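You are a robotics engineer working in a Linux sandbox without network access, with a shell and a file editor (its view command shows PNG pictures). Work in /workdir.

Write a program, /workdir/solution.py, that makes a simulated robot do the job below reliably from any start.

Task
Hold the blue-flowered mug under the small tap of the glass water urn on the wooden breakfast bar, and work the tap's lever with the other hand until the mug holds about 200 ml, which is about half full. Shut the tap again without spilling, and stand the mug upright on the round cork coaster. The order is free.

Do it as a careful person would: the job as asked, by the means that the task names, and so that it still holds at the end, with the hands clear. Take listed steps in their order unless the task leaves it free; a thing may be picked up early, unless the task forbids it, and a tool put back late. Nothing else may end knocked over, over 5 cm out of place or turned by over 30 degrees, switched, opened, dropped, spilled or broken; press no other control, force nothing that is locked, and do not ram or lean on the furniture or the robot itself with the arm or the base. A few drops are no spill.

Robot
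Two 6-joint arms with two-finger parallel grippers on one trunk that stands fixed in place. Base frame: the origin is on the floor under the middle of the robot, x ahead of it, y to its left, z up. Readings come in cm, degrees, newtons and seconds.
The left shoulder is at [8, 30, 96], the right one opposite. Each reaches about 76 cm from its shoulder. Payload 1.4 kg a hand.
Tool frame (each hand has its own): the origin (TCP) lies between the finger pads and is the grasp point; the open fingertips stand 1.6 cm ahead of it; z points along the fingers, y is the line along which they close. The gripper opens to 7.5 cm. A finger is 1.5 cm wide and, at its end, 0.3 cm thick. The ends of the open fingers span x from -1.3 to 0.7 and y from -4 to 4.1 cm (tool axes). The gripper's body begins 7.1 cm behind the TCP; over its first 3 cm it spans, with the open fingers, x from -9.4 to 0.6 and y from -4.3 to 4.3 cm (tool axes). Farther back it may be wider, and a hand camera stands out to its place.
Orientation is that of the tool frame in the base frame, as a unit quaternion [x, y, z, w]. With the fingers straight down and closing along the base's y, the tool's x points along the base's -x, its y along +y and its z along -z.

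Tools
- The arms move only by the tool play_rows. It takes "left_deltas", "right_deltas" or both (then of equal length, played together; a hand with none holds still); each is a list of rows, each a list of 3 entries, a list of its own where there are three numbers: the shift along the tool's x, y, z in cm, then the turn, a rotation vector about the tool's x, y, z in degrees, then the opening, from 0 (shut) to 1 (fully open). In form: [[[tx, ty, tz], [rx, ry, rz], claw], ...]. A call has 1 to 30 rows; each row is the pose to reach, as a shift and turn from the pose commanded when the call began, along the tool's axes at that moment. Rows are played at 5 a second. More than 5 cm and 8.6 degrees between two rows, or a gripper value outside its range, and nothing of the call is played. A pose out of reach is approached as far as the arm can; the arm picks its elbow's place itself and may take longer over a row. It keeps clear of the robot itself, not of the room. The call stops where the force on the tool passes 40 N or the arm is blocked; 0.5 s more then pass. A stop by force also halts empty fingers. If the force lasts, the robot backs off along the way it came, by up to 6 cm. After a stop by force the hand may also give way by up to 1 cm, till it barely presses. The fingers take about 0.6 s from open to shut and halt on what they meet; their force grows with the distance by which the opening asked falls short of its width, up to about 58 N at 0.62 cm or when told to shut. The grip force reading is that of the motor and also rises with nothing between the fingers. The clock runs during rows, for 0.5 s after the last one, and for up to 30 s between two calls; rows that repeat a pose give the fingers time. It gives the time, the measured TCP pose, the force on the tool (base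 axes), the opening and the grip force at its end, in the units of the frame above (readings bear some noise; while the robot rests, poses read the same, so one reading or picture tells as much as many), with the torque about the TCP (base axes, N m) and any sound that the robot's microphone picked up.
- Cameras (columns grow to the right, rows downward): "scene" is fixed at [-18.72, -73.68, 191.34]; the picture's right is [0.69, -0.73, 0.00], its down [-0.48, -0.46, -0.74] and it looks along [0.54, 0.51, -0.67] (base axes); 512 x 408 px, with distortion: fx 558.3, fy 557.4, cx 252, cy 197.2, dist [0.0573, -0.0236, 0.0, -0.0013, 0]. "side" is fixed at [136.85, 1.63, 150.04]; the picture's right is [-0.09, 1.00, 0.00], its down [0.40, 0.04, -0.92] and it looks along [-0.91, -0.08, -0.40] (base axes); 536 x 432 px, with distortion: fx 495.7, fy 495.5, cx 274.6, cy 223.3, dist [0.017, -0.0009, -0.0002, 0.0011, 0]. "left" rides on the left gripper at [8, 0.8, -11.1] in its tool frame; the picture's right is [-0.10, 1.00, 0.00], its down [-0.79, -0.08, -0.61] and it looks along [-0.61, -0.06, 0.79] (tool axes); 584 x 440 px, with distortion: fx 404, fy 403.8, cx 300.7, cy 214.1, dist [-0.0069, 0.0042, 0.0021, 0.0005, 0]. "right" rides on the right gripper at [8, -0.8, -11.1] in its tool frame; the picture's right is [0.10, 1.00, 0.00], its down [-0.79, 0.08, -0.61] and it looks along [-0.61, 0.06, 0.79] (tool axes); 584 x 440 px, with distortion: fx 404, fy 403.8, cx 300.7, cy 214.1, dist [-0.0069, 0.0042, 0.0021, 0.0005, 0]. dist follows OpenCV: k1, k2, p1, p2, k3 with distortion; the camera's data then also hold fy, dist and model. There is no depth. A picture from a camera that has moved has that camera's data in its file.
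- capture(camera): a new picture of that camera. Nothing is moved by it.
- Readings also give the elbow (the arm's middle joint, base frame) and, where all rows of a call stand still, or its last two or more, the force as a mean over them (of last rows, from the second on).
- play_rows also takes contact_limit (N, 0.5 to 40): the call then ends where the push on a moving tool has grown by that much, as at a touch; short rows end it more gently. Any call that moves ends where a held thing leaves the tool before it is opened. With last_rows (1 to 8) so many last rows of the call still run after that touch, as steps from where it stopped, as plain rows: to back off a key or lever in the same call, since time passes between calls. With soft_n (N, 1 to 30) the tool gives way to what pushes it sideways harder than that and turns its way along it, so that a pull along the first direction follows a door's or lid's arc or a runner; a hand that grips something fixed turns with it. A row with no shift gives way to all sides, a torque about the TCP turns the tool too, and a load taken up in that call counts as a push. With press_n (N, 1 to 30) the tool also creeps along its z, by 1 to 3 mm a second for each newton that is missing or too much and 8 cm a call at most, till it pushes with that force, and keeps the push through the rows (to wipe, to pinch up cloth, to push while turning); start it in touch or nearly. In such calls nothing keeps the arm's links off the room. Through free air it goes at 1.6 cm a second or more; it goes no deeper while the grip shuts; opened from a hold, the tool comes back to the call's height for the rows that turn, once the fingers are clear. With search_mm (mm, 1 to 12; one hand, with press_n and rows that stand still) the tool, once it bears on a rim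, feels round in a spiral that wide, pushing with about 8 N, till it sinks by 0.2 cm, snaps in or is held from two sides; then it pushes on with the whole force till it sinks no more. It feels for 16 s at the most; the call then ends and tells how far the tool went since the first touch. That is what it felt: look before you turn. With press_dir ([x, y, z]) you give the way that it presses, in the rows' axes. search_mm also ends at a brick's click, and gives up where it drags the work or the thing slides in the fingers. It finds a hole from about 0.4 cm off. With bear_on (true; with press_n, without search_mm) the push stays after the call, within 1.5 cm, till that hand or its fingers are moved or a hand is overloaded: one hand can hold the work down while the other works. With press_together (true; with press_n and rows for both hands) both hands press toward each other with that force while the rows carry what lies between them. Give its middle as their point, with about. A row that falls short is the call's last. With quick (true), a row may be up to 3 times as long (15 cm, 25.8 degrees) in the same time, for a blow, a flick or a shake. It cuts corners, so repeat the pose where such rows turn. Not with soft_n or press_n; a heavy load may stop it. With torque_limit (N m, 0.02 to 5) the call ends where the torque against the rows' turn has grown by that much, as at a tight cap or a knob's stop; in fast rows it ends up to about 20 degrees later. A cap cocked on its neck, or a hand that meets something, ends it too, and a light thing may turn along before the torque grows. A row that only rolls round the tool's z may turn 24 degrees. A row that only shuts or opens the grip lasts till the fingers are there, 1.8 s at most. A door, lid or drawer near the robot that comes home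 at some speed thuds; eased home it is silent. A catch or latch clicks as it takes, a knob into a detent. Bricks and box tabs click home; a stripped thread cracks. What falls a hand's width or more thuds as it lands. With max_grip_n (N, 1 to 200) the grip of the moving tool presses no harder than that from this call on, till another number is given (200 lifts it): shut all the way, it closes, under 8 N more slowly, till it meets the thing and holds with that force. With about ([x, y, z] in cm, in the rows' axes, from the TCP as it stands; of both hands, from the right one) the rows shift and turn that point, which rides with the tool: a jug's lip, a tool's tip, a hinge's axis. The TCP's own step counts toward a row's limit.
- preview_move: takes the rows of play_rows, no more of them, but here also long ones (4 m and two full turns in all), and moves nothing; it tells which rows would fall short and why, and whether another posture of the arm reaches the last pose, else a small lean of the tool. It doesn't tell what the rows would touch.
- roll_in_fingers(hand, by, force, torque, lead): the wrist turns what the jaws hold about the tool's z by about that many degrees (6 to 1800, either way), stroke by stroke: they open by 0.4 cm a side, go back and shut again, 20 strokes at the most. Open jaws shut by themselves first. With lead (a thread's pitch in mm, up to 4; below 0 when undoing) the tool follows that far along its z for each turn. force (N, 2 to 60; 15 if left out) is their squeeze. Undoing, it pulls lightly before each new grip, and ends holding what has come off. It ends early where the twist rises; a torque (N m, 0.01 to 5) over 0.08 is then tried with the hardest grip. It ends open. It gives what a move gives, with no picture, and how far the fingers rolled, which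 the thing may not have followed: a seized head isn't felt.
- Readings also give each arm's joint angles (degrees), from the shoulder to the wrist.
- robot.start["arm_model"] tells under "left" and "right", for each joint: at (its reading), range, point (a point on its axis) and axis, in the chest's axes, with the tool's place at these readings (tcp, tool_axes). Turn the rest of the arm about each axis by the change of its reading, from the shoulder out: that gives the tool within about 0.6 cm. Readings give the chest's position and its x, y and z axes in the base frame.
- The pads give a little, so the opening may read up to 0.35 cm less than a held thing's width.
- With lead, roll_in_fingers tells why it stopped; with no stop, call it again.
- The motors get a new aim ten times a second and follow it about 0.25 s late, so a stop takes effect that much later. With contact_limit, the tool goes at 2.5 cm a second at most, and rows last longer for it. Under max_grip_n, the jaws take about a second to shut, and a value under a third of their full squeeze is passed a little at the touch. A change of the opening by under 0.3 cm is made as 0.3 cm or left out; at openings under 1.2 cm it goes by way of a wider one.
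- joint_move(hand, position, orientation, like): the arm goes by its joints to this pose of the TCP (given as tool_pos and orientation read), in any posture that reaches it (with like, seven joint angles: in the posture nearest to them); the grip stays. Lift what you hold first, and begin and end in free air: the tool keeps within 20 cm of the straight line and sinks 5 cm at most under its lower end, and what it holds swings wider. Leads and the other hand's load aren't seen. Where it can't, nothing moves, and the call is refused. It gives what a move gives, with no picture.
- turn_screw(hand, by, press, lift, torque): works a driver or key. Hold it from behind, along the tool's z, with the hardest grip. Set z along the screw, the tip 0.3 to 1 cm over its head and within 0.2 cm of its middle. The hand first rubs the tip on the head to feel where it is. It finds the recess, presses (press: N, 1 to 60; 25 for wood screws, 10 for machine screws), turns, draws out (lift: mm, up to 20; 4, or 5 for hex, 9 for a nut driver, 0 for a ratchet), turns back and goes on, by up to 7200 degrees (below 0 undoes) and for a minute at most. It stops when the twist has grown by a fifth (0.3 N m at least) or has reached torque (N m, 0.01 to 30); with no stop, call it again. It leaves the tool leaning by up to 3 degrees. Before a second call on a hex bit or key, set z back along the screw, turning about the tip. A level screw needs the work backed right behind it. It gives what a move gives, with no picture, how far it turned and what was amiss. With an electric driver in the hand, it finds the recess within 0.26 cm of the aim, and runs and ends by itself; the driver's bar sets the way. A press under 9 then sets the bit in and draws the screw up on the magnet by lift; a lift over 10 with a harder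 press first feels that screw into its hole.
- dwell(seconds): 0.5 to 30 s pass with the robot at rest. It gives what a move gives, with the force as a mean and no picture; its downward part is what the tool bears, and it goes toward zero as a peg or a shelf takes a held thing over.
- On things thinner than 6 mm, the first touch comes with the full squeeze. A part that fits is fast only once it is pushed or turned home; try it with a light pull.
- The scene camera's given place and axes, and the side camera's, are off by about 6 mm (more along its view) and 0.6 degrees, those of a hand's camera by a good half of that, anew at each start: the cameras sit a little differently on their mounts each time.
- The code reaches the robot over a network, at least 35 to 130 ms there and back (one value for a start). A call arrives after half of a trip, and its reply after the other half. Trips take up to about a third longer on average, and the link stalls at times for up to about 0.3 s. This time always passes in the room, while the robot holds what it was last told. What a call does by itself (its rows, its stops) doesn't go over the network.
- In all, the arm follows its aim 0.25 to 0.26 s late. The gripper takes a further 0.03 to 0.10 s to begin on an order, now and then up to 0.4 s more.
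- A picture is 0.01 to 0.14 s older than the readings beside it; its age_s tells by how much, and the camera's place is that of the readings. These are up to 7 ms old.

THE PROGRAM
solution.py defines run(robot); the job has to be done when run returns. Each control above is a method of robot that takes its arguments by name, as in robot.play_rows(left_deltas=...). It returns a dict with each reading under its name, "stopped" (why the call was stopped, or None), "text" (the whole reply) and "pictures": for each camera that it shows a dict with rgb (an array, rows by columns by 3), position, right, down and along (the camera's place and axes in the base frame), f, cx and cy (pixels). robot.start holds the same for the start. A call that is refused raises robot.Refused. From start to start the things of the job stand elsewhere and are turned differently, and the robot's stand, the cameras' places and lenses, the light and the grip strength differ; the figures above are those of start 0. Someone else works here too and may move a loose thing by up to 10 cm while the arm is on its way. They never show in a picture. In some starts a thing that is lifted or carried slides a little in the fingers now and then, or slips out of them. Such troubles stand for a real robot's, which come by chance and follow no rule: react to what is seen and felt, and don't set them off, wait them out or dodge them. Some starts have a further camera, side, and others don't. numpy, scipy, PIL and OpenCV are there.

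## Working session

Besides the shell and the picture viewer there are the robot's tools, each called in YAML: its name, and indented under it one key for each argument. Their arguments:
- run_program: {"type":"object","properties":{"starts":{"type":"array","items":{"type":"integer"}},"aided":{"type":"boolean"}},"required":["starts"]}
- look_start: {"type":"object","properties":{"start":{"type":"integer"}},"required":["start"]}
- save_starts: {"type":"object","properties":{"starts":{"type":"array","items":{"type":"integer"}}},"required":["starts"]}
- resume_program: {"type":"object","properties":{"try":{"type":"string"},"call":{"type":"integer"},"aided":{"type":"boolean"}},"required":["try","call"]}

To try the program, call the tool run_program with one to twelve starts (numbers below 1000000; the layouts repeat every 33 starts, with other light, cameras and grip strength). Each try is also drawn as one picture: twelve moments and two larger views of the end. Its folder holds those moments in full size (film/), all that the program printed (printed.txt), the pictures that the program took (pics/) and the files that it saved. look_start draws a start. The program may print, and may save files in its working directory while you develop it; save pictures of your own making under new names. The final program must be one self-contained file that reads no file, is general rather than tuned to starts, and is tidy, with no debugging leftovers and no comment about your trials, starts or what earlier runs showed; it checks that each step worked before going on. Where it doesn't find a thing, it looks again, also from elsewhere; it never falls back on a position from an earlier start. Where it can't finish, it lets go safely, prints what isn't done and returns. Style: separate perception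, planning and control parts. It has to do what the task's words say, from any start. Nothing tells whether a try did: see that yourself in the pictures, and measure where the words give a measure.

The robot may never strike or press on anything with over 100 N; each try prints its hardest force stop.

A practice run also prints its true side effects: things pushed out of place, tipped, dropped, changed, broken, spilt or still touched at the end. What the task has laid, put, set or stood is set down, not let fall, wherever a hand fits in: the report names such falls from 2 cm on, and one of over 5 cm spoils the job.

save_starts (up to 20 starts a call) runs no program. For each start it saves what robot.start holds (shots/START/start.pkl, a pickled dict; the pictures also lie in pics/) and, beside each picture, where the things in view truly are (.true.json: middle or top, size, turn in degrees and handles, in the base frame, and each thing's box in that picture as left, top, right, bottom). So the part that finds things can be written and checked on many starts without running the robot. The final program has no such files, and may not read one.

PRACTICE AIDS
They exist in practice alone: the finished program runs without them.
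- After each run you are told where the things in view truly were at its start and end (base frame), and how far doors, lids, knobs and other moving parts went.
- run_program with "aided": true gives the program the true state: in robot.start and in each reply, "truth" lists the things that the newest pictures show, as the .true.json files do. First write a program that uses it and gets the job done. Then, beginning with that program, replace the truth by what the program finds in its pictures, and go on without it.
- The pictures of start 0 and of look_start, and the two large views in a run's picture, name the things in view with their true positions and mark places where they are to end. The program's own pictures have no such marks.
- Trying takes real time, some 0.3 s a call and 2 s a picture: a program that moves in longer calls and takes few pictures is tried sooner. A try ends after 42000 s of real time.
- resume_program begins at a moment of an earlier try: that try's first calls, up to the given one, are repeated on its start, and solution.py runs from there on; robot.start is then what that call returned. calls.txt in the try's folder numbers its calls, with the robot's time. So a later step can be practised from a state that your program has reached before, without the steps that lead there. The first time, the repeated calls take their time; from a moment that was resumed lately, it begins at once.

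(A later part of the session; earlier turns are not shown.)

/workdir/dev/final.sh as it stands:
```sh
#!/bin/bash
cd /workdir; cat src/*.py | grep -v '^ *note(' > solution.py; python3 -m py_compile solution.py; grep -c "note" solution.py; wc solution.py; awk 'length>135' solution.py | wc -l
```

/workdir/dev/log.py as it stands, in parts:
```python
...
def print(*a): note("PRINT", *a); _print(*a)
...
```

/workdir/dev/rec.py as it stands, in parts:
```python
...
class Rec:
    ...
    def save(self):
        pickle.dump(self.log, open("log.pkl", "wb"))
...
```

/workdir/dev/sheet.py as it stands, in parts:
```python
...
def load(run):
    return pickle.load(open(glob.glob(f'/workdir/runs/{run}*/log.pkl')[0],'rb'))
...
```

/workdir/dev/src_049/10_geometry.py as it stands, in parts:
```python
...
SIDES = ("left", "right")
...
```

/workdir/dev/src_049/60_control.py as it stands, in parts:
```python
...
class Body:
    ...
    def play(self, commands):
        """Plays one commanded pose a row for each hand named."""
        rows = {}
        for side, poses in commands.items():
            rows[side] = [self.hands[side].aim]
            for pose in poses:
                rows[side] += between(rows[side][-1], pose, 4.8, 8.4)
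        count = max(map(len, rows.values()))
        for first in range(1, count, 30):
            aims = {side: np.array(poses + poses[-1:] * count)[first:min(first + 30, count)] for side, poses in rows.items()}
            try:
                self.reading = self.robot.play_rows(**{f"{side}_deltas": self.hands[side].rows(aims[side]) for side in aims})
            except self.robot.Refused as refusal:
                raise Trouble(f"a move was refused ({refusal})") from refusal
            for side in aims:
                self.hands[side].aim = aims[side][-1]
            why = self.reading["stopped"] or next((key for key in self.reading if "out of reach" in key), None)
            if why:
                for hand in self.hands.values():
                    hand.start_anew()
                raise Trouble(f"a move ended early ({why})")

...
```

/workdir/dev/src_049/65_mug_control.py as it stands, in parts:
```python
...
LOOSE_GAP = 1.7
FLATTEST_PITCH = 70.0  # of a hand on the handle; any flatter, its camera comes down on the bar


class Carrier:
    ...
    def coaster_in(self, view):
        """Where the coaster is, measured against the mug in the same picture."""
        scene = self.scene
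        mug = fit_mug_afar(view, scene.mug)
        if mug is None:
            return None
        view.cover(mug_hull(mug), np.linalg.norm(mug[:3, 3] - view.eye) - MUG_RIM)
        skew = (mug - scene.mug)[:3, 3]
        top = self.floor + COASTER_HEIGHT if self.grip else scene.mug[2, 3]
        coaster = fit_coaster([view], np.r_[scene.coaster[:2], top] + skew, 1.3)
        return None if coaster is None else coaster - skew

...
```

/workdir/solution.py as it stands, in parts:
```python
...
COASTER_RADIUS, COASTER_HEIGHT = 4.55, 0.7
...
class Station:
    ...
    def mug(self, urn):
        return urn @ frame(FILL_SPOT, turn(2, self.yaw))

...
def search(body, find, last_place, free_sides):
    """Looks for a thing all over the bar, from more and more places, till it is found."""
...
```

View /workdir/runs/050_start407/film.png

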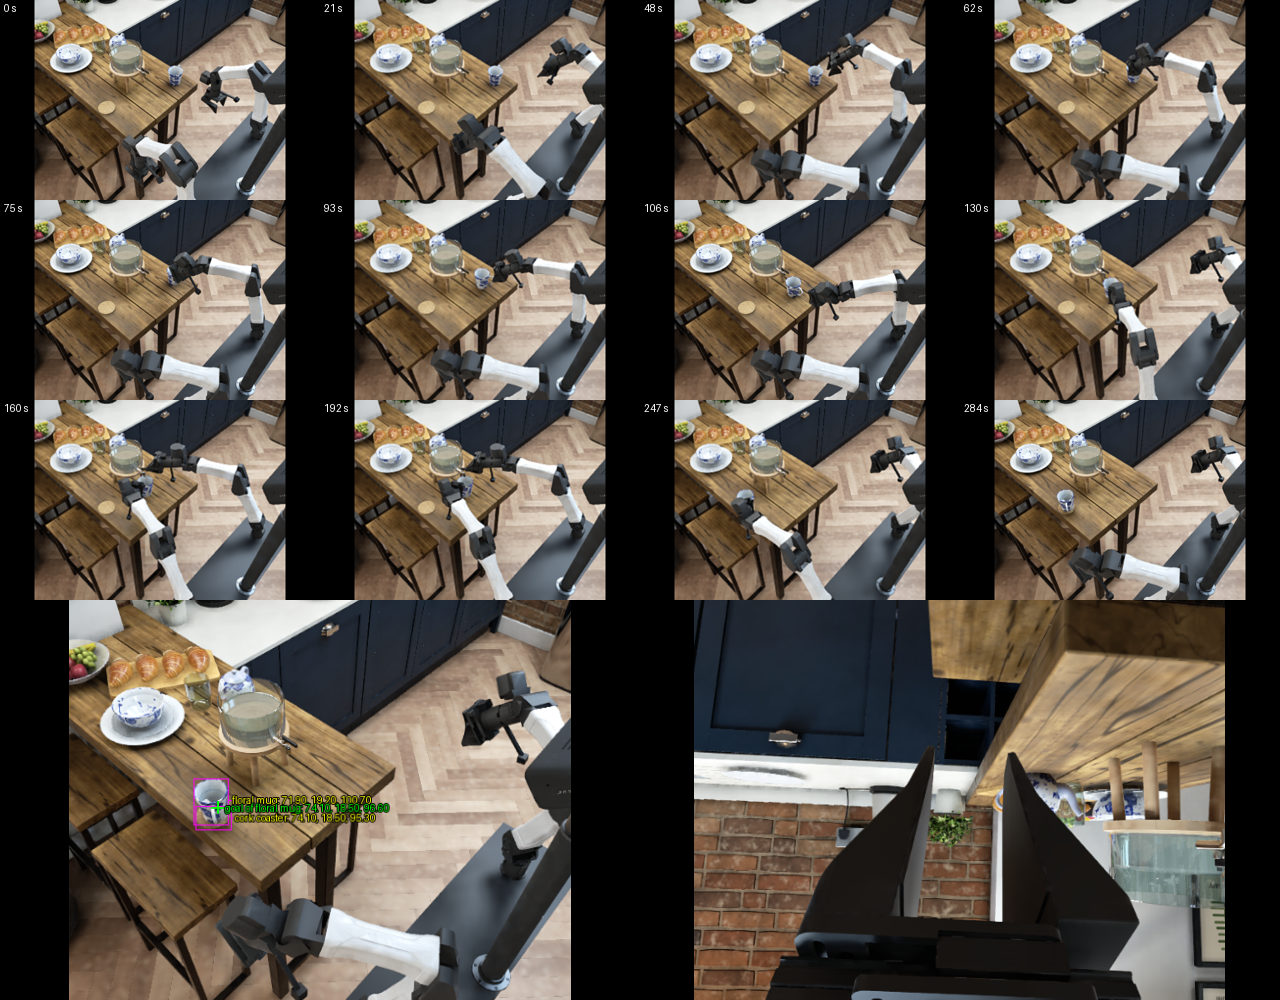

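```bash
cd /workdir && python3 - <<'EOF'
p='/workdir/src/65_mug_control.py'
s=open(p).read()
s=s.replace("""FLATTEST_PITCH = 70.0  # of a hand on the handle; any flatter, its camera comes down on the bar
""","""FLATTEST_PITCH = 70.0  # of a hand on the handle; any flatter, its camera comes down on the bar
HELD_RISE = 0.5  # a held mug is this much higher than the arm's readings put it
""")
s=s.replace("top = self.floor + COASTER_HEIGHT if self.grip else scene.mug[2, 3]","top = self.floor + COASTER_HEIGHT - HELD_RISE if self.grip else scene.mug[2, 3]")
open(p,'w').write(s)
EOF
grep -n "HELD_RISE" src/*.py; grep -n "scene.coaster" src/*.py | cut -c1-190; bash dev/final.sh; awk 'length>128' solution.py | wc -l; md5sum solution.py; cp solution.py dev/solution_051.py; cp -r src dev/src_051
cat > dev/tally.py <<'EOF'
"""tally.py: paste-free offsets from a saved reply (dev/reply.txt)"""
import re,numpy as np,sys
for l in sys.stdin:
    if l.startswith('start'): k=l.split(':')[0]
    if 'at the end (base' in l:
        m=re.search(r'mug middle \[(.*?)\], turned (\S+)',l); c=re.search(r'coaster middle \[(.*?)\]',l)
        p=np.array(eval(m.group(1))); a=np.radians(float(m.group(2))); d=p[:2]-2*np.array([np.cos(a),np.sin(a)])-np.array(eval(c.group(1)))[:2]
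        print(k,d.round(2),np.linalg.norm(d).round(2),p[2])
EOF
ls runs/050_start400
```

```text
src/65_mug_control.py:11:HELD_RISE = 0.5  # a held mug is this much higher than the arm's readings put it
src/65_mug_control.py:172:        top = self.floor + COASTER_HEIGHT - HELD_RISE if self.grip else scene.mug[2, 3]
src/50_planning.py:206:            cost += 5 * (np.linalg.norm(holder.base - scene.coaster) > np.linalg.norm(worker.base - scene.coaster))
src/50_planning.py:228:                        & (np.linalg.norm(places - scene.coaster, axis=1) > COASTER_RADIUS + MUG_FOOT)]
src/50_planning.py:236:        off_coaster = np.linalg.norm(self.places - scene.coaster, axis=1)
src/50_planning.py:267:        changing[2:][(inset[2:] < 4.5) | (np.linalg.norm(self.places[2:] - scene.coaster, axis=1) < 9.5)] = np.inf
src/65_mug_control.py:34:        return np.linalg.norm((mug[:3, 3] - self.scene.coaster)[:2])
src/65_mug_control.py:173:        coaster = fit_coaster([view], np.r_[scene.coaster[:2], top] + skew, 1.3)
src/65_mug_control.py:179:        hand_views = (body.look(side) for side in free_sides for _ in body.visit(side, scene.coaster + 3 * UP, 32.0, 42.0, 3))
src/65_mug_control.py:182:        scene.coaster = search(body, find_coaster, scene.coaster, free_sides) if coaster is None else coaster
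src/65_mug_control.py:187:        nearer_first = sorted(SIDES, key=lambda side: np.linalg.norm(body.hands[side].arm.base - scene.coaster))
src/65_mug_control.py:192:            self.bring(frame(scene.coaster))
src/65_mug_control.py:198:                self.hold_at(self.lifted(frame(scene.coaster, scene.mug[:3, :3])))
0
 1865 10941 90189 solution.py
0
0
3b4c70a89b988bdc6312e15e33f390de  solution.py
calls.txt
film
film.png
pics
printed.txt
solution.py
```

run_program:
  starts: [412,413,414,415,416,417,418,419,420,421,422,423]

```text
start 412: the program ran to its end; ended at 305 s after 178 calls; force stops 0; side effects: none; picture: runs/051_start412/film.png
truly, at the start (base frame, cm): floral mug middle [51.9, -15.2, 100.0], turned -4.0 degrees; cork coaster middle [54.0, 19.7, 95.3], turned 61.0 degrees; water filter urn tap middle [48.1, 1.0, 113.1], turned to 0.0 degrees (shut 0.0, open 80.0)
truly, at the end (base frame, cm): floral mug middle [53.2, 21.5, 100.7], turned 116.0 degrees; cork coaster middle [54.0, 19.7, 95.3], turned 61.0 degrees; water filter urn tap middle [48.1, 1.2, 113.1], turned to -0.0 degrees (shut 0.0, open 80.0)
truly, parts that move: water filter urn tap turns from 0 (shut) to 80 (open) degrees: 0 at the start, 0 to 34.6 on the way, -0 at the end
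Could not fill the mug this time, as the mug has slipped.
The mug stands on the coaster with about 205 ml of water.

start 413: the program ran to its end; ended at 228 s after 128 calls; force stops 0; side effects: none; picture: runs/051_start413/film.png
truly, at the start (base frame, cm): floral mug middle [51.2, -23.0, 100.0], turned 8.0 degrees; cork coaster middle [49.5, 13.9, 95.3], turned 106.0 degrees
truly, at the end (base frame, cm): floral mug middle [48.1, 15.4, 100.7], turned 120.0 degrees; cork coaster middle [49.5, 13.9, 95.3], turned 106.0 degrees
truly, parts that move: water filter urn tap turns from 0 (shut) to 80 (open) degrees: 0 at the start, 0 to 35.4 on the way, -0 at the end
The mug stands on the coaster with about 210 ml of water.

start 414: the program ran to its end; ended at 335 s after 198 calls; force stops 0; side effects: none; picture: runs/051_start414/film.png
truly, at the start (base frame, cm): floral mug middle [53.0, -27.2, 100.0], turned -2.0 degrees; cork coaster middle [70.9, 17.1, 95.3], turned -36.0 degrees; water filter urn tap middle [58.4, -0.4, 113.1], turned to 0.0 degrees (shut 0.0, open 80.0)
truly, at the end (base frame, cm): floral mug middle [68.7, 17.5, 100.7], turned 167.0 degrees; cork coaster middle [70.9, 17.1, 95.3], turned -36.0 degrees
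truly, parts that move: water filter urn tap turns from 0 (shut) to 80 (open) degrees: 0 at the start, 0 to 35.1 on the way, -0 at the end
Could not fill the mug this time, as the mug is not where it was.
The mug stands on the coaster with about 203 ml of water.

start 415: the program ran to its end; ended at 424 s after 245 calls; force stops 0; side effects: spilled 17 ml or g; something was spilt; picture: runs/051_start415/film.png
truly, at the start (base frame, cm): floral mug middle [38.5, -19.4, 100.0], turned -38.0 degrees; cork coaster middle [68.7, 12.0, 95.3], turned -94.0 degrees; kitchen-side bar stool middle [53.7, -46.7, 34.5], turned 135.0 degrees; water filter urn middle [60.6, -16.5, 107.5], turned -135.0 degrees
truly, at the end (base frame, cm): floral mug middle [66.5, 12.3, 100.7], turned 174.0 degrees; cork coaster middle [68.7, 12.0, 95.3], turned -94.0 degrees; water filter urn middle [60.6, -16.5, 107.5], turned -135.0 degrees; water filter urn tap middle [52.4, -8.2, 113.1], turned to -0.0 degrees (shut 0.0, open 80.0)
truly, parts that move: water filter urn tap turns from 0 (shut) to 80 (open) degrees: 0 at the start, 0 to 35.6 on the way, -0 at the end
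Could not fill the mug this time, as the mug is not where it was.
Could not fill the mug this time, as the mug has slipped.
Could not fill the mug this time, as the mug has slipped.
Could not fill the mug this time, as a move ended early (stopped in row 10 (right hand): the held thing left the tool; the commanded pose is now the measured one).
Could not stand it on the coaster this time, as a move ended early (stopped in row 9 (right hand): the held thing left the tool; the commanded pose is now the measured one).
The mug stands on the coaster with about 205 ml of water.

start 416: the program ran to its end; ended at 248 s after 146 calls; force stops 0; side effects: none; picture: runs/051_start416/film.png
truly, at the start (base frame, cm): floral mug middle [59.0, -23.0, 100.0], turned -149.0 degrees; cork coaster middle [52.6, 14.6, 95.3], turned -23.0 degrees; water filter urn tap middle [51.7, -4.0, 113.1], turned to 0.0 degrees (shut 0.0, open 80.0)
truly, at the end (base frame, cm): floral mug middle [51.8, 16.4, 100.7], turned 113.0 degrees; cork coaster middle [52.6, 14.6, 95.3], turned -23.0 degrees; water filter urn tap middle [51.7, -3.8, 113.1], turned to -0.0 degrees (shut 0.0, open 80.0)
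truly, parts that move: water filter urn tap turns from 0 (shut) to 80 (open) degrees: 0 at the start, 0 to 34.7 on the way, -0 at the end
Could not fill the mug this time, as the mug is not where it was.
The mug stands on the coaster with about 203 ml of water.

start 417: the program ran to its end; ended at 354 s after 206 calls; force stops 0; side effects: none; picture: runs/051_start417/film.png
truly, at the start (base frame, cm): floral mug middle [57.0, -28.6, 100.0], turned -21.0 degrees; cork coaster middle [71.8, 9.3, 95.3], turned -43.0 degrees
truly, at the end (base frame, cm): floral mug middle [69.5, 9.7, 100.7], turned 159.0 degrees; cork coaster middle [71.8, 9.3, 95.3], turned -43.0 degrees
truly, parts that move: water filter urn tap turns from 0 (shut) to 80 (open) degrees: 0 at the start, 0 to 27.1 on the way, -0 at the end
Could not stand it on the coaster this time, as a move ended early (stopped in row 7 (left hand): the held thing left the tool; the commanded pose is now the measured one).
The mug stands on the coaster with about 193 ml of water.

start 418: the program ran to its end; ended at 214 s after 118 calls; force stops 0; side effects: none; picture: runs/051_start418/film.png
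truly, at the start (base frame, cm): floral mug middle [59.9, -14.3, 100.0], turned 167.0 degrees; cork coaster middle [53.3, 23.7, 95.3], turned 8.0 degrees; water filter urn tap middle [54.6, 6.0, 113.1], turned to 0.0 degrees (shut 0.0, open 80.0)
truly, at the end (base frame, cm): floral mug middle [51.8, 25.1, 100.7], turned 129.0 degrees; cork coaster middle [53.3, 23.7, 95.3], turned 8.0 degrees; water filter urn tap middle [54.6, 6.1, 113.1], turned to -0.0 degrees (shut 0.0, open 80.0)
truly, parts that move: water filter urn tap turns from 0 (shut) to 80 (open) degrees: 0 at the start, 0 to 34.2 on the way, -0 at the end
Could not fill the mug this time, as the mug is not where it was.
The mug stands on the coaster with about 199 ml of water.

start 419: the program ran to its end; ended at 348 s after 210 calls; force stops 0; side effects: none; picture: runs/051_start419/film.png
truly, at the start (base frame, cm): floral mug middle [65.6, -29.1, 100.0], turned -77.0 degrees; cork coaster middle [54.4, 11.7, 95.3], turned -90.0 degrees; water filter urn tap middle [52.4, -9.0, 113.1], turned to 0.0 degrees (shut 0.0, open 80.0)
truly, at the end (base frame, cm): floral mug middle [53.4, 13.3, 100.7], turned 114.0 degrees; cork coaster middle [54.4, 11.7, 95.3], turned -90.0 degrees; water filter urn tap middle [52.4, -8.9, 113.1], turned to -0.0 degrees (shut 0.0, open 80.0)
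truly, parts that move: water filter urn tap turns from 0 (shut) to 80 (open) degrees: 0 at the start, 0 to 34.7 on the way, -0 at the end
Could not fill the mug this time, as the mug has slipped.
Could not fill the mug this time, as the mug has slipped.
The mug stands on the coaster with about 201 ml of water.

start 420: the program ran to its end; ended at 280 s after 162 calls; force stops 0; side effects: none; picture: runs/051_start420/film.png
truly, at the start (base frame, cm): floral mug middle [62.0, -21.4, 100.0], turned 166.0 degrees; cork coaster middle [71.8, 22.4, 95.3], turned -94.0 degrees; water filter urn tap middle [60.9, 1.0, 113.1], turned to 0.0 degrees (shut 0.0, open 80.0)
truly, at the end (base frame, cm): floral mug middle [70.0, 23.3, 100.7], turned 141.0 degrees; cork coaster middle [71.8, 22.4, 95.3], turned -94.0 degrees
truly, parts that move: water filter urn tap turns from 0 (shut) to 80 (open) degrees: 0 at the start, 0 to 34.8 on the way, -0 at the end
Could not fill the mug this time, as a move ended early (stopped in row 7 (left hand): the held thing left the tool; the commanded pose is now the measured one).
The mug stands on the coaster with about 203 ml of water.

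start 421: the program ran to its end; ended at 262 s after 155 calls; force stops 0; side effects: none; picture: runs/051_start421/film.png
truly, at the start (base frame, cm): floral mug middle [58.2, -19.1, 100.0], turned -26.0 degrees; cork coaster middle [53.2, 18.9, 95.3], turned 45.0 degrees; water filter urn tap middle [48.0, 1.0, 113.1], turned to 0.0 degrees (shut 0.0, open 80.0)
truly, at the end (base frame, cm): floral mug middle [51.6, 20.6, 100.7], turned 131.0 degrees; cork coaster middle [53.2, 18.9, 95.3], turned 45.0 degrees; water filter urn tap middle [48.0, 1.4, 113.1], turned to -0.0 degrees (shut 0.0, open 80.0)
truly, parts that move: water filter urn tap turns from 0 (shut) to 80 (open) degrees: 0 at the start, 0 to 34.4 on the way, -0 at the end
The mug stands on the coaster with about 205 ml of water.

start 422: the program ran to its end; ended at 225 s after 132 calls; force stops 0; side effects: none; picture: runs/051_start422/film.png
truly, at the start (base frame, cm): floral mug middle [55.7, -29.0, 100.0], turned 10.0 degrees; cork coaster middle [64.4, 14.9, 95.3], turned 100.0 degrees; water filter urn tap middle [57.9, -1.9, 113.1], turned to 0.0 degrees (shut 0.0, open 80.0)
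truly, at the end (base frame, cm): floral mug middle [63.0, 16.6, 100.7], turned 130.0 degrees; cork coaster middle [64.4, 14.9, 95.3], turned 100.0 degrees
truly, parts that move: water filter urn tap turns from 0 (shut) to 80 (open) degrees: 0 at the start, 0 to 34.7 on the way, -0 at the end
The mug stands on the coaster with about 201 ml of water.

start 423: the program ran to its end; ended at 430 s after 246 calls; force stops 0; side effects: none; picture: runs/051_start423/film.png
truly, at the start (base frame, cm): floral mug middle [51.3, -31.1, 100.0], turned 118.0 degrees; cork coaster middle [71.3, 7.9, 95.3], turned -167.0 degrees
truly, at the end (base frame, cm): floral mug middle [68.9, 8.7, 100.7], turned 164.0 degrees; cork coaster middle [71.3, 7.9, 95.3], turned -167.0 degrees; water filter urn tap middle [56.7, -5.8, 113.1], turned to -0.0 degrees (shut 0.0, open 80.0); water filter urn middle [64.9, -14.0, 107.5], turned -135.0 degrees
truly, parts that move: water filter urn tap turns from 0 (shut) to 80 (open) degrees: 0 at the start, 0 to 35.1 on the way, -0 at the end
Could not fill the mug this time, as the mug has slipped.
Could not fill the mug this time, as the mug is not where it was.
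Could not fill the mug this time, as the mug is not where it was.
Could not stand it on the coaster this time, as a move ended early (stopped in row 5 (left hand): the held thing left the tool; the commanded pose is now the measured one).
The mug stands on the coaster with about 201 ml of water.
```

```bash
cd /workdir; cat runs/051_start415/calls.txt | tail -n +100 | tr '\n' ';' | sed 's/play_rows/P/g; s/capture/C/g; s/ s / /g'; echo; ls runs/051_start415/pics/*.png | sed 's/.*\///; s/.png//' | tr '\n' ' '; ls runs/051_start415/film
```

```text
100 174.7 P;101 174.8 C;102 176.8 P;103 177.8 P;104 177.8 C;105 180.8 P;106 182.2 P;107 185.0 P;108 186.0 P;109 188.9 P;110 193.6 P;111 193.6 C;112 198.3 P;113 203.1 P;114 203.2 C;115 208.1 P;116 208.2 C;117 208.2 C;118 213.2 P;119 213.3 C;120 213.4 C;121 213.5 C;122 215.6 P;123 215.6 C;124 217.4 P;125 218.4 P;126 219.6 P;127 219.6 C;128 221.7 P;129 222.7 P;130 222.7 C;131 226.5 P;132 226.6 C;133 227.6 P;134 227.7 C;135 233.0 P;136 233.1 C;137 234.4 P;138 234.4 C;139 239.7 P;140 239.8 C;141 241.0 P;142 242.8 P;143 244.0 P;144 244.0 C;145 246.1 P;146 250.7 P;147 254.1 P;148 256.1 P;149 257.2 P;150 258.8 P;151 258.9 C;152 264.2 P;153 264.2 C;154 269.9 P;155 270.0 C;156 271.1 P;157 272.8 P;158 274.0 P;159 274.0 C;160 276.1 P;161 280.6 P;162 284.0 P;163 286.0 P;164 287.0 P;165 288.1 P;166 289.7 P;167 289.8 C;168 295.1 P;169 295.2 C;170 300.9 P;171 304.5 P;172 304.5 C;173 307.1 P;174 307.2 C;175 310.0 P;176 311.2 P;177 313.9 P;178 315.0 P;179 319.3 P;180 323.6 P;181 323.7 C;182 328.0 P;183 332.3 P;184 332.3 C;185 336.6 P;186 336.7 C;187 336.8 C;188 341.3 P;189 341.4 C;190 341.5 C;191 341.6 C;192 343.7 P;193 343.7 C;194 345.8 P;195 347.2 P;196 347.3 C;197 349.3 P;198 349.4 C;199 351.6 P;200 351.6 C;201 353.9 P;202 353.9 C;203 354.9 P;204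 356.9 P;205 358.7 P;206 359.9 P;207 362.6 P;208 362.7 C;209 362.8 C;210 362.9 C;211 368.7 P;212 373.2 P;213 373.3 C;214 373.4 C;215 373.5 C;216 375.2 P;217 375.3 C;218 377.1 P;219 378.3 P;220 378.4 C;221 380.4 P;222 381.4 P;223 382.3 P;224 382.4 C;225 385.0 P;226 385.1 C;227 387.7 P;228 387.7 C;229 390.3 P;230 390.4 C;231 393.0 P;232 393.1 C;233 394.1 P;234 400.2 P;235 400.2 C;236 406.5 P;237 406.5 C;238 407.9 P;239 409.9 P;240 411.6 P;241 412.8 P;242 415.4 P;243 419.5 P;244 419.6 C;245 424.0 P;
000_left 000_right 000_scene 000_side 004_left 005_right 007_left 008_right 010_left 011_right 014_left 015_right 017_left 018_right 021_left 022_right 025_left 026_right 027_scene 028_side 032_right 037_left 041_right 044_scene 045_side 047_right 048_scene 049_side 051_right 055_right 057_right 060_right 069_left 073_right 075_scene 076_side 078_right 079_scene 080_side 082_right 087_right 089_right 091_right 094_right 103_left 107_right 109_scene 110_side 112_right 113_scene 114_side 116_right 120_right 124_right 132_left 136_right 138_scene 139_side 141_right 142_scene 143_side 145_right 149_right 152_right 155_right 157_right 159_left 161_left 164_left 168_right 176_right 178_left 181_left 185_right 194_right 196_left 200_right 202_right 210_left 213_right 215_scene 216_side 218_right 219_scene 220_side 222_right 225_right 227_right 229_right 231_right 238_right 239_scene 240_side 243_left 244_scene 245_side 247_left 250_left 254_left 256_left 258_left 260_left 262_left 266_right 268_left 276_left 00_0s.png
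01_27s.png
02_53s.png
03_77s.png
04_107s.png
05_132s.png
06_163s.png
07_203s.png
08_240s.png
09_324s.png
10_363s.png
11_424s.png
```

View /workdir/runs/051_start415/film.png

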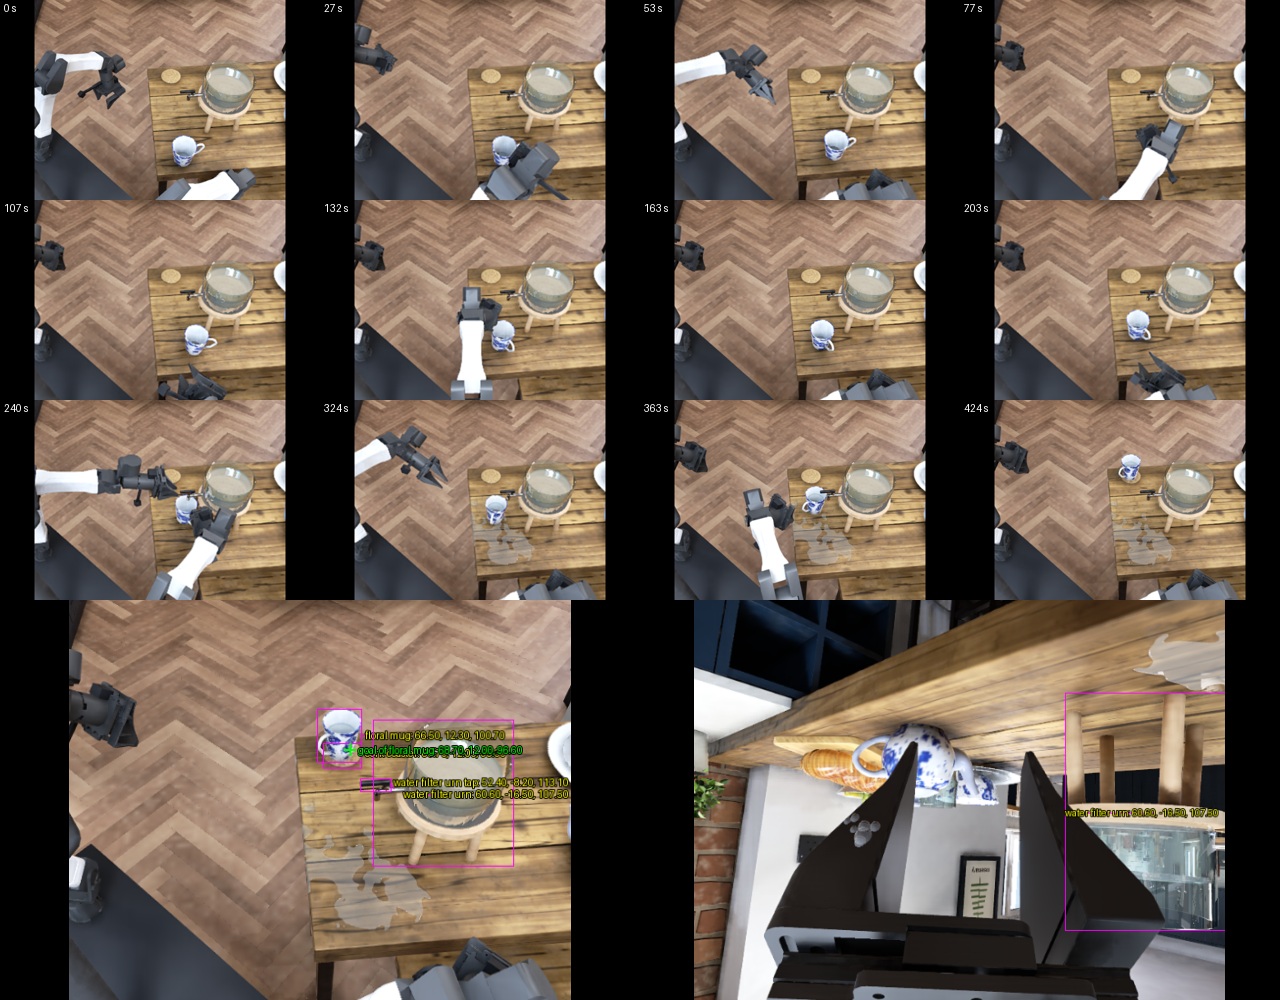

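```bash
cd /workdir && python3 - <<'EOF'
from PIL import Image,ImageDraw
names='194_right 196_left 200_right 202_right 210_left 213_right 215_scene 216_side 218_right'.split()
im=Image.new('RGB',(3*584,3*440))
for i,n in enumerate(names):
    a=Image.open(f'/workdir/runs/051_start415/pics/{n}.png').convert('RGB'); ImageDraw.Draw(a).text((5,5),n,fill=(255,255,0)); im.paste(a,((i%3)*584,(i//3)*440))
im.save('/workdir/dev/c.png')
EOF
cat runs/051_start415/pics/202_right.json | head -50
```

```text
{"position": [32.94, -14.83, 101.09], "right": [-0.4555, 0.8808, -0.1291], "down": [-0.225, 0.0265, 0.974], "along": [0.8613, 0.4727, 0.1862], "f": 404.0, "cx": 300.7, "cy": 214.1, "fy": 403.8, "dist": [-0.0069, 0.0042, 0.0021, 0.0005, 0], "model": "radial", "age_s": 0.054}
```

View /workdir/dev/c.png

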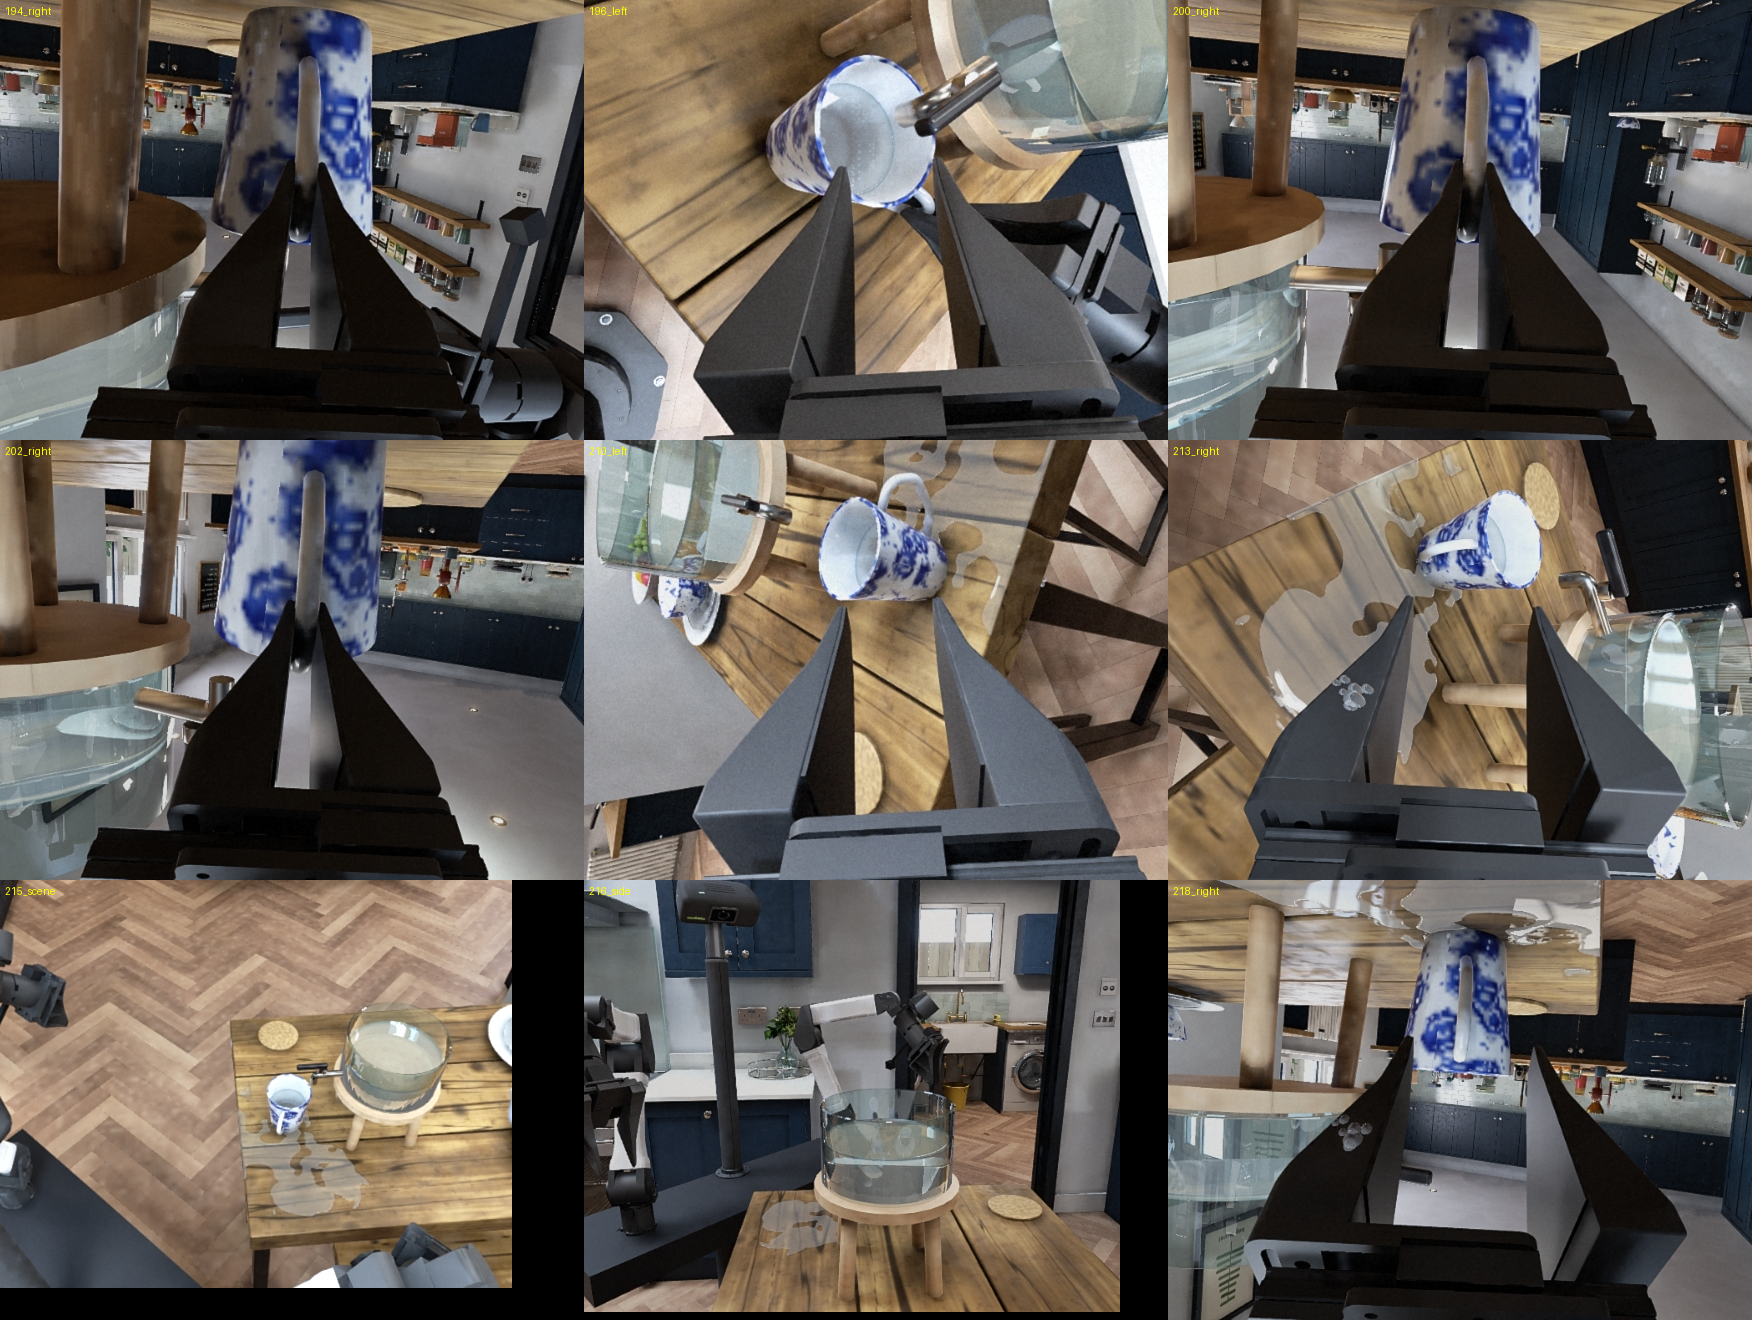

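```bash
cd /workdir && cat > dev/t94.py <<'EOF'
import glob,re,sys,numpy as np
num=lambda s:[float(x) for x in re.findall(r'-?\d+\.?\d*(?:e-?\d+)?',s)]
np.set_printoptions(precision=2,suppress=True,linewidth=170)
H=[]
for f in sorted(sum((glob.glob(f'/workdir/runs/{r}*/out.txt') for r in sys.argv[1:]),[])):
    T=None;pours=0;row=[];mode=''
    co=None
    for l in open(f):
        if 'coaster_in' in l and 'TRUE' in l: co=np.array(num(l.split('TRUE')[1])[:2])
    for l in open(f):
        if 'TRUE mug' in l: T=np.array(num(l.split('TRUE mug')[1].split('yaw')[0]))
        if ' pour ' in l: pours+=1
        if l.startswith('#'):
            mode=l.split()[2]
            if mode=='pick_up' and pours: row.append('|')
        if 'check_hold' in l and 'floor' in l and pours and mode=='carry_along':
            m=num(l.split('check_hold')[1]); floor=num(l.split('floor')[1])[0]
            near=np.linalg.norm(T[:2]-co)<10.6
            row.append(f"{T[2]-95:.1f}/{m[2]-floor-1.6-.7*near:+.1f}"+'c'*int(near)); H.append((near,T[2]-95,m[2]-floor-1.6-.7*near))
    print(f.split('/')[-2],*row)
H=np.array(H)
for n in (0,1): print(n,np.percentile(H[H[:,0]==n,1:],[5,25,50,75,95],axis=0).T)
EOF
python3 dev/t94.py 049; grep -l "spil" runs/0[2-4]*/printed.txt 2>/dev/null | head; ls dev/*.txt dev/*.md 2>/dev/null | head -30
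```

```text
049_start269 2.3/+0.1 2.5/+0.3 2.8/-0.2c 3.3/+0.3c 2.7/-0.3c
049_start286 2.0/+0.1 2.3/-0.3c 2.1/-0.6c 2.2/-0.6c
049_start301 2.4/+0.4 2.9/+0.0c 2.9/+0.0c 2.9/-0.1c
049_start305 2.0/-0.2 1.9/-0.5 2.5/+0.3 | 2.7/+0.5 2.7/-0.2c 3.0/+0.1c 2.9/+0.1c
049_start307 1.6/-0.5 1.9/-0.2 1.9/-0.0 | 1.9/-0.2 1.8/-1.0c 2.3/-0.5c 2.7/-0.1c 2.8/+0.0c
049_start311 2.0/+0.0 2.0/-0.0 2.6/-0.3c 2.8/-0.1c 2.9/-0.1c 2.9/-0.1c
049_start313 1.9/-0.0 2.6/-0.1c 3.1/+0.3c 3.0/+0.3c 2.8/+0.0c
049_start315 1.5/-0.4 | | 2.6/+0.5 2.5/+0.5 | 2.3/+0.3 2.8/+0.7 2.9/+0.2c 2.9/-0.1c 3.3/+0.3c 3.1/+0.1c
049_start316 1.6/-0.5 1.7/-0.6 1.8/-0.3 1.7/-0.3 1.7/-0.3 | 3.0/+0.3c 3.2/+0.5c 3.4/+0.8c 2.8/+0.1c
049_start318 1.6/-0.4 2.4/+0.1 2.5/+0.4 2.9/+0.3c | 3.2/+0.4c 3.6/+0.9c 2.8/+0.1c
049_start326 1.2/-0.7 1.7/-0.2 1.7/-0.3 3.0/+0.3c 2.7/-0.0c | 3.0/+0.4c 3.5/+0.9c 2.6/-0.1c
049_start330 1.4/-0.4 2.0/+0.1 2.0/+0.2 1.9/+0.2 2.6/+0.2c 3.1/+0.5c 2.9/+0.4c 2.5/-0.1c
0 [[ 1.47  1.7   1.9   2.35  2.63]
 [-0.54 -0.28 -0.02  0.24  0.5 ]]
1 [[ 2.22  2.7   2.9   3.    3.38]
 [-0.55 -0.07  0.04  0.29  0.72]]
dev/a.txt
dev/b.txt
dev/cmp_042.txt
dev/cmp_new.txt
dev/cmp_old.txt
dev/m1.txt
dev/m2.txt
dev/m_before.txt
dev/mm.txt
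dev/ms.txt
```

```bash
cd /workdir && cat dev/e22.py; cat dev/mkres.py; cat dev/log.py | head -70; cd dev; python3 - <<'EOF'
exec(open('/workdir/dev/lib.py').read())
for f in sorted(glob.glob('/workdir/runs/049*')):
    L=load(f.split('/')[-1])
    g={s:max(r.get(s+'_grasp_force',0) for _,r in L) for s in SIDES}
    print(f[-12:],g)
EOF
```

```text
POINT = [6.3, 6.8]
_tool = Grip.tool
def _t(self):
    return frame((POINT[0], 0.0, POINT[1]), hand_axes(self.heading, self.pitch)) if self.flank == 0 else _tool(self)
Grip.tool = _t
VARIANTS = [(7.3, 7.0, 65), (7.7, 7.0, 55), (7.3, 6.5, 55), (7.3, 7.5, 55), (6.9, 7.0, 55), (7.7, 7.0, 65), (6.9, 6.9, 65), (7.3, 7.0, 55)] * 3
SETUP = False


def go(robot, body):
    c = Carrier(body); c.water = 205.0; scene = body.scene
    home = frame((63.0, 23.0, 95.0), turn(2, 135))
    body.rest("left"); c.find_mug_again()
    for _ in range(5 * SETUP):
        try:
            c.bring(home, Grip("left", 55)); c.set_down(); break
        except Trouble as t:
            print("setup", t); c.set_down(); body.rest("left"); c.find_mug_again()
    for x, z, pitch in VARIANTS:
        POINT[:] = x, z
        grip = Grip("left", pitch); out = []; gap = None
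        slide = lambda: out.append(round(rotvec((grip.tool() @ c.in_hand)[:3, :3])[1], 1))
        try:
            c.pick_up(grip); gap = c.hand.gap; out.append((grip.tool() @ c.in_hand)[:3, 3]); slide()
            for way in ((3, 1, 0), (0, 0, 0)):
                c.carry_along([shifted(home, way)]); slide()
        except Trouble as t:
            out.append(str(t))
        print("RESULT", x, z, pitch, gap, out)
        c.set_down()
        try:
            c.sight("left", handle=True)
        except Trouble:
            body.rest("left"); c.find_mug_again()
"""mkres.py run call script.py : builds solution.py that resumes with rig and scene of that run; script defines go(robot, body)"""
import sys,pickle,base64,glob,zlib,numpy as np,subprocess
sys.path.insert(0,'/workdir/dev')
from sheet import load
run,call,script=sys.argv[1],int(sys.argv[2]),sys.argv[3]
L=load(run); st=pickle.load(open(glob.glob(f'/workdir/runs/{run}*/rig.pkl')[0],'rb'))
s0={k:v for k,v in (load(sys.argv[4]) if len(sys.argv)>4 else L)[0][1].items() if k not in('text','truth')}
s0['pictures']={c:{**p,'rgb':np.zeros((8,8,3),np.uint8)} for c,p in s0['pictures'].items()}
later=[m for m in st['marks'] if m[0]>call and m[3] is not None]; earlier=[m for m in st['marks'] if m[0]<=call and m[3] is not None]
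sc=(later[0] if later and later[0][0]<call+12 or not earlier else earlier[-1])[3]
reading={k:v for k,v in next(s for _,s in L[call::-1] if 'left_tool_pos' in s).items() if k not in ('pictures','text','truth','_kw')}
blob=base64.b64encode(zlib.compress(pickle.dumps((s0,st['off'],st['mounts'],st['bar'],sc,reading)))).decode()
open('/workdir/dev/res.py','w').write(f'''

def _run(robot):
    import base64, zlib
    s0, off, mounts, bar, sc, reading = pickle.loads(zlib.decompress(base64.b64decode("{blob}")))
    robot.start = s0
    body = Body(robot); body.reading = reading; body.rig.mounts = mounts
    for s in SIDES:
        body.rig.arms[s].offsets = off[s]; h = body.hands[s]; h.start_anew(); h.opening = 0.0 if reading[s + "_grasp_force"] > 10 else min(h.gap, FULL_GAP)
    body.scene = Scene(Bar(bar), sc[2], sc[1], sc[0])
    go(robot, body)
''')
subprocess.run(['/workdir/dev/mk.sh','dev/res.py','dev/'+script])


import pickle, time, traceback
np.set_printoptions(precision=2, suppress=True, linewidth=200, legacy="1.25")
_OUT = open("out.txt", "w"); _R = []
def note(*a):
    _OUT.write(" ".join(str(x) for x in a) + "\n"); _OUT.flush()
class Rec:
    def __init__(self, robot):
        self._r = robot; self.start = robot.start; self.Refused = robot.Refused; self.log = [("start", robot.start)]; self.clock = 0; self.marks = []
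        self.truth = {t["name"]: t for t in robot.start.get("truth") or []}; self.fresh = set()
    def __getattr__(self, name):
        def call(**kw):
            s = dict(getattr(self._r, name)(**kw)); s["_kw"] = kw
            self.log.append(("cap:" if name == "capture" else name, s)); self.clock = s.get("clock", self.clock)
            self.fresh = {t["name"] for t in s.get("truth") or []}
            self.truth.update({t["name"]: t for t in s.get("truth") or []})
            if s.get("stopped"): note("STOP", len(self.log) - 1, s["stopped"])
            snd = [f"{k}: {v}" for k, v in s.items() if "sound" in k or "hear" in k or "out of reach" in k]
            if snd: note("SOUND", len(self.log) - 1, snd)
            return s
        return call
def _truths():
    r = _R[0]; out = ""
    if "floral mug" in r.fresh:
        t = r.truth["floral mug"]; out += f" TRUE mug {np.array(t['centre']) - 2.0 * level(t['yaw']) - (0, 0, 5)} yaw {t['yaw']} tilt {t.get('tilt')}"
    if "water filter urn tap" in r.fresh: out += f" lever {r.truth['water filter urn tap']['now']}"
    return out
def _wrap(cls, name, after=None):
    f = getattr(cls, name)
    def g(self, *a, **k):
        r = _R[0]
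        if not after: note(f"#{len(r.log) - 1} [{r.clock:.1f}] {name}", *[x for x in a if isinstance(x, (str, float, Grip))])
        out = f(self, *a, **k)
        if after: note(f"  #{len(r.log) - 1} [{r.clock:.1f}] {name}", after(self, out, *a, **k))
        return out
    setattr(cls, name, g)
def _pm(m): return f"{m[:3, 3]} yaw {bearing(m[:3, 0]):.0f} tilt {np.degrees(np.arccos(min(1, m[2, 2]))):.1f}"
for _n in ("pick_up", "carry_along", "set_down", "stand_on_coaster", "find_mug_again"): _wrap(Carrier, _n)
for _n in ("inspect", "take_lever", "pour", "shut"): _wrap(Filler, _n)
def _look(b, v, name):
    r = _R[0]; r.marks.append((len(r.log) - 1, name, v.pose.copy(), None if b.scene is None else (b.scene.mug.copy(), b.scene.coaster.copy(), b.scene.urn.copy()), {s: h.balls for s, h in b.hands.items()}))
    return name + (_truths() if b.scene else "")
_wrap(Body, "look", _look)
_wrap(Carrier, "sight", lambda c, o, *a, **k: _pm(c.scene.mug))
_wrap(Carrier, "check_hold", lambda c, o: _pm(c.scene.mug) + f" floor {c.floor:.2f} in hand {(c.grip.tool() @ c.in_hand)[:3, 3]} {rotvec((c.grip.tool() @ c.in_hand)[:3, :3])}")
_wrap(Carrier, "coaster_in", lambda c, o, v: f"{o} mug {c.scene.mug[:3, 3]} TRUE {_R[0].truth.get('cork coaster', {}).get('centre')}")
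_wrap(Hand, "reach", lambda h, o, goal, **k: f"{h.side} err {h.pose[:3, 3] - goal[:3, 3]} {apart(h.pose, goal)[1]:.1f} trim {h.trim}")
_wrap(Hand, "fingers", lambda h, o, x: f"{h.side} {x} gap {o} F {h.body.reading[h.side + '_contact_force']} off {h.pose[:3, 3] - h.goal[:3, 3]}")
_wrap(Filler, "swing", lambda f, o, a, b, n: f"{a:.1f} -> {b:.1f} got {f.heading():.1f} T {f.body.reading[f.hand.side + '_ft_torque']} F {f.body.reading[f.hand.side + '_contact_force']}")
_wrap(Filler, "inspect", lambda f, o: f"{o} expected {f.carrier.water:.0f} dose {f.dose:.0f} urn {_pm(f.urn)}")
_wrap(Rig, "calibrate", lambda r, o, *a: f"{o} {[r.arms[s].offsets for s in SIDES]}")
_B = []
_wrap(Body, "__init__", lambda b, o, r: _B.append(b))
_print = print
def print(*a): note("PRINT", *a); _print(*a)
_run = run
def run(robot):
    r = Rec(robot); _R[:] = [r]
    try:
        _run(r)
    except Exception:
        note(traceback.format_exc()); raise
    finally:
        b = _B[0]
        note("END", r.clock, len(r.log), sum(t == "cap:" for t, _ in r.log))
        pickle.dump(r.log, open("log.pkl", "wb"))
        pickle.dump(dict(off={s: b.rig.arms[s].offsets for s in SIDES}, mounts=b.rig.mounts, marks=r.marks, bar=b.scene and b.scene.bar.pose), open("rig.pkl", "wb"))
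049_start269 {'left': 51.6, 'right': 51.7}
049_start286 {'left': 50.6, 'right': 50.6}
049_start301 {'left': 52.7, 'right': 52.6}
049_start305 {'left': 53.0, 'right': 52.9}
049_start307 {'left': 51.7, 'right': 51.9}
049_start311 {'left': 56.7, 'right': 56.8}
049_start313 {'left': 54.6, 'right': 54.6}
049_start315 {'left': 60.6, 'right': 60.7}
049_start316 {'left': 50.6, 'right': 50.8}
049_start318 {'left': 57.7, 'right': 57.9}
049_start326 {'left': 51.5, 'right': 51.4}
049_start330 {'left': 58.6, 'right': 58.5}
```

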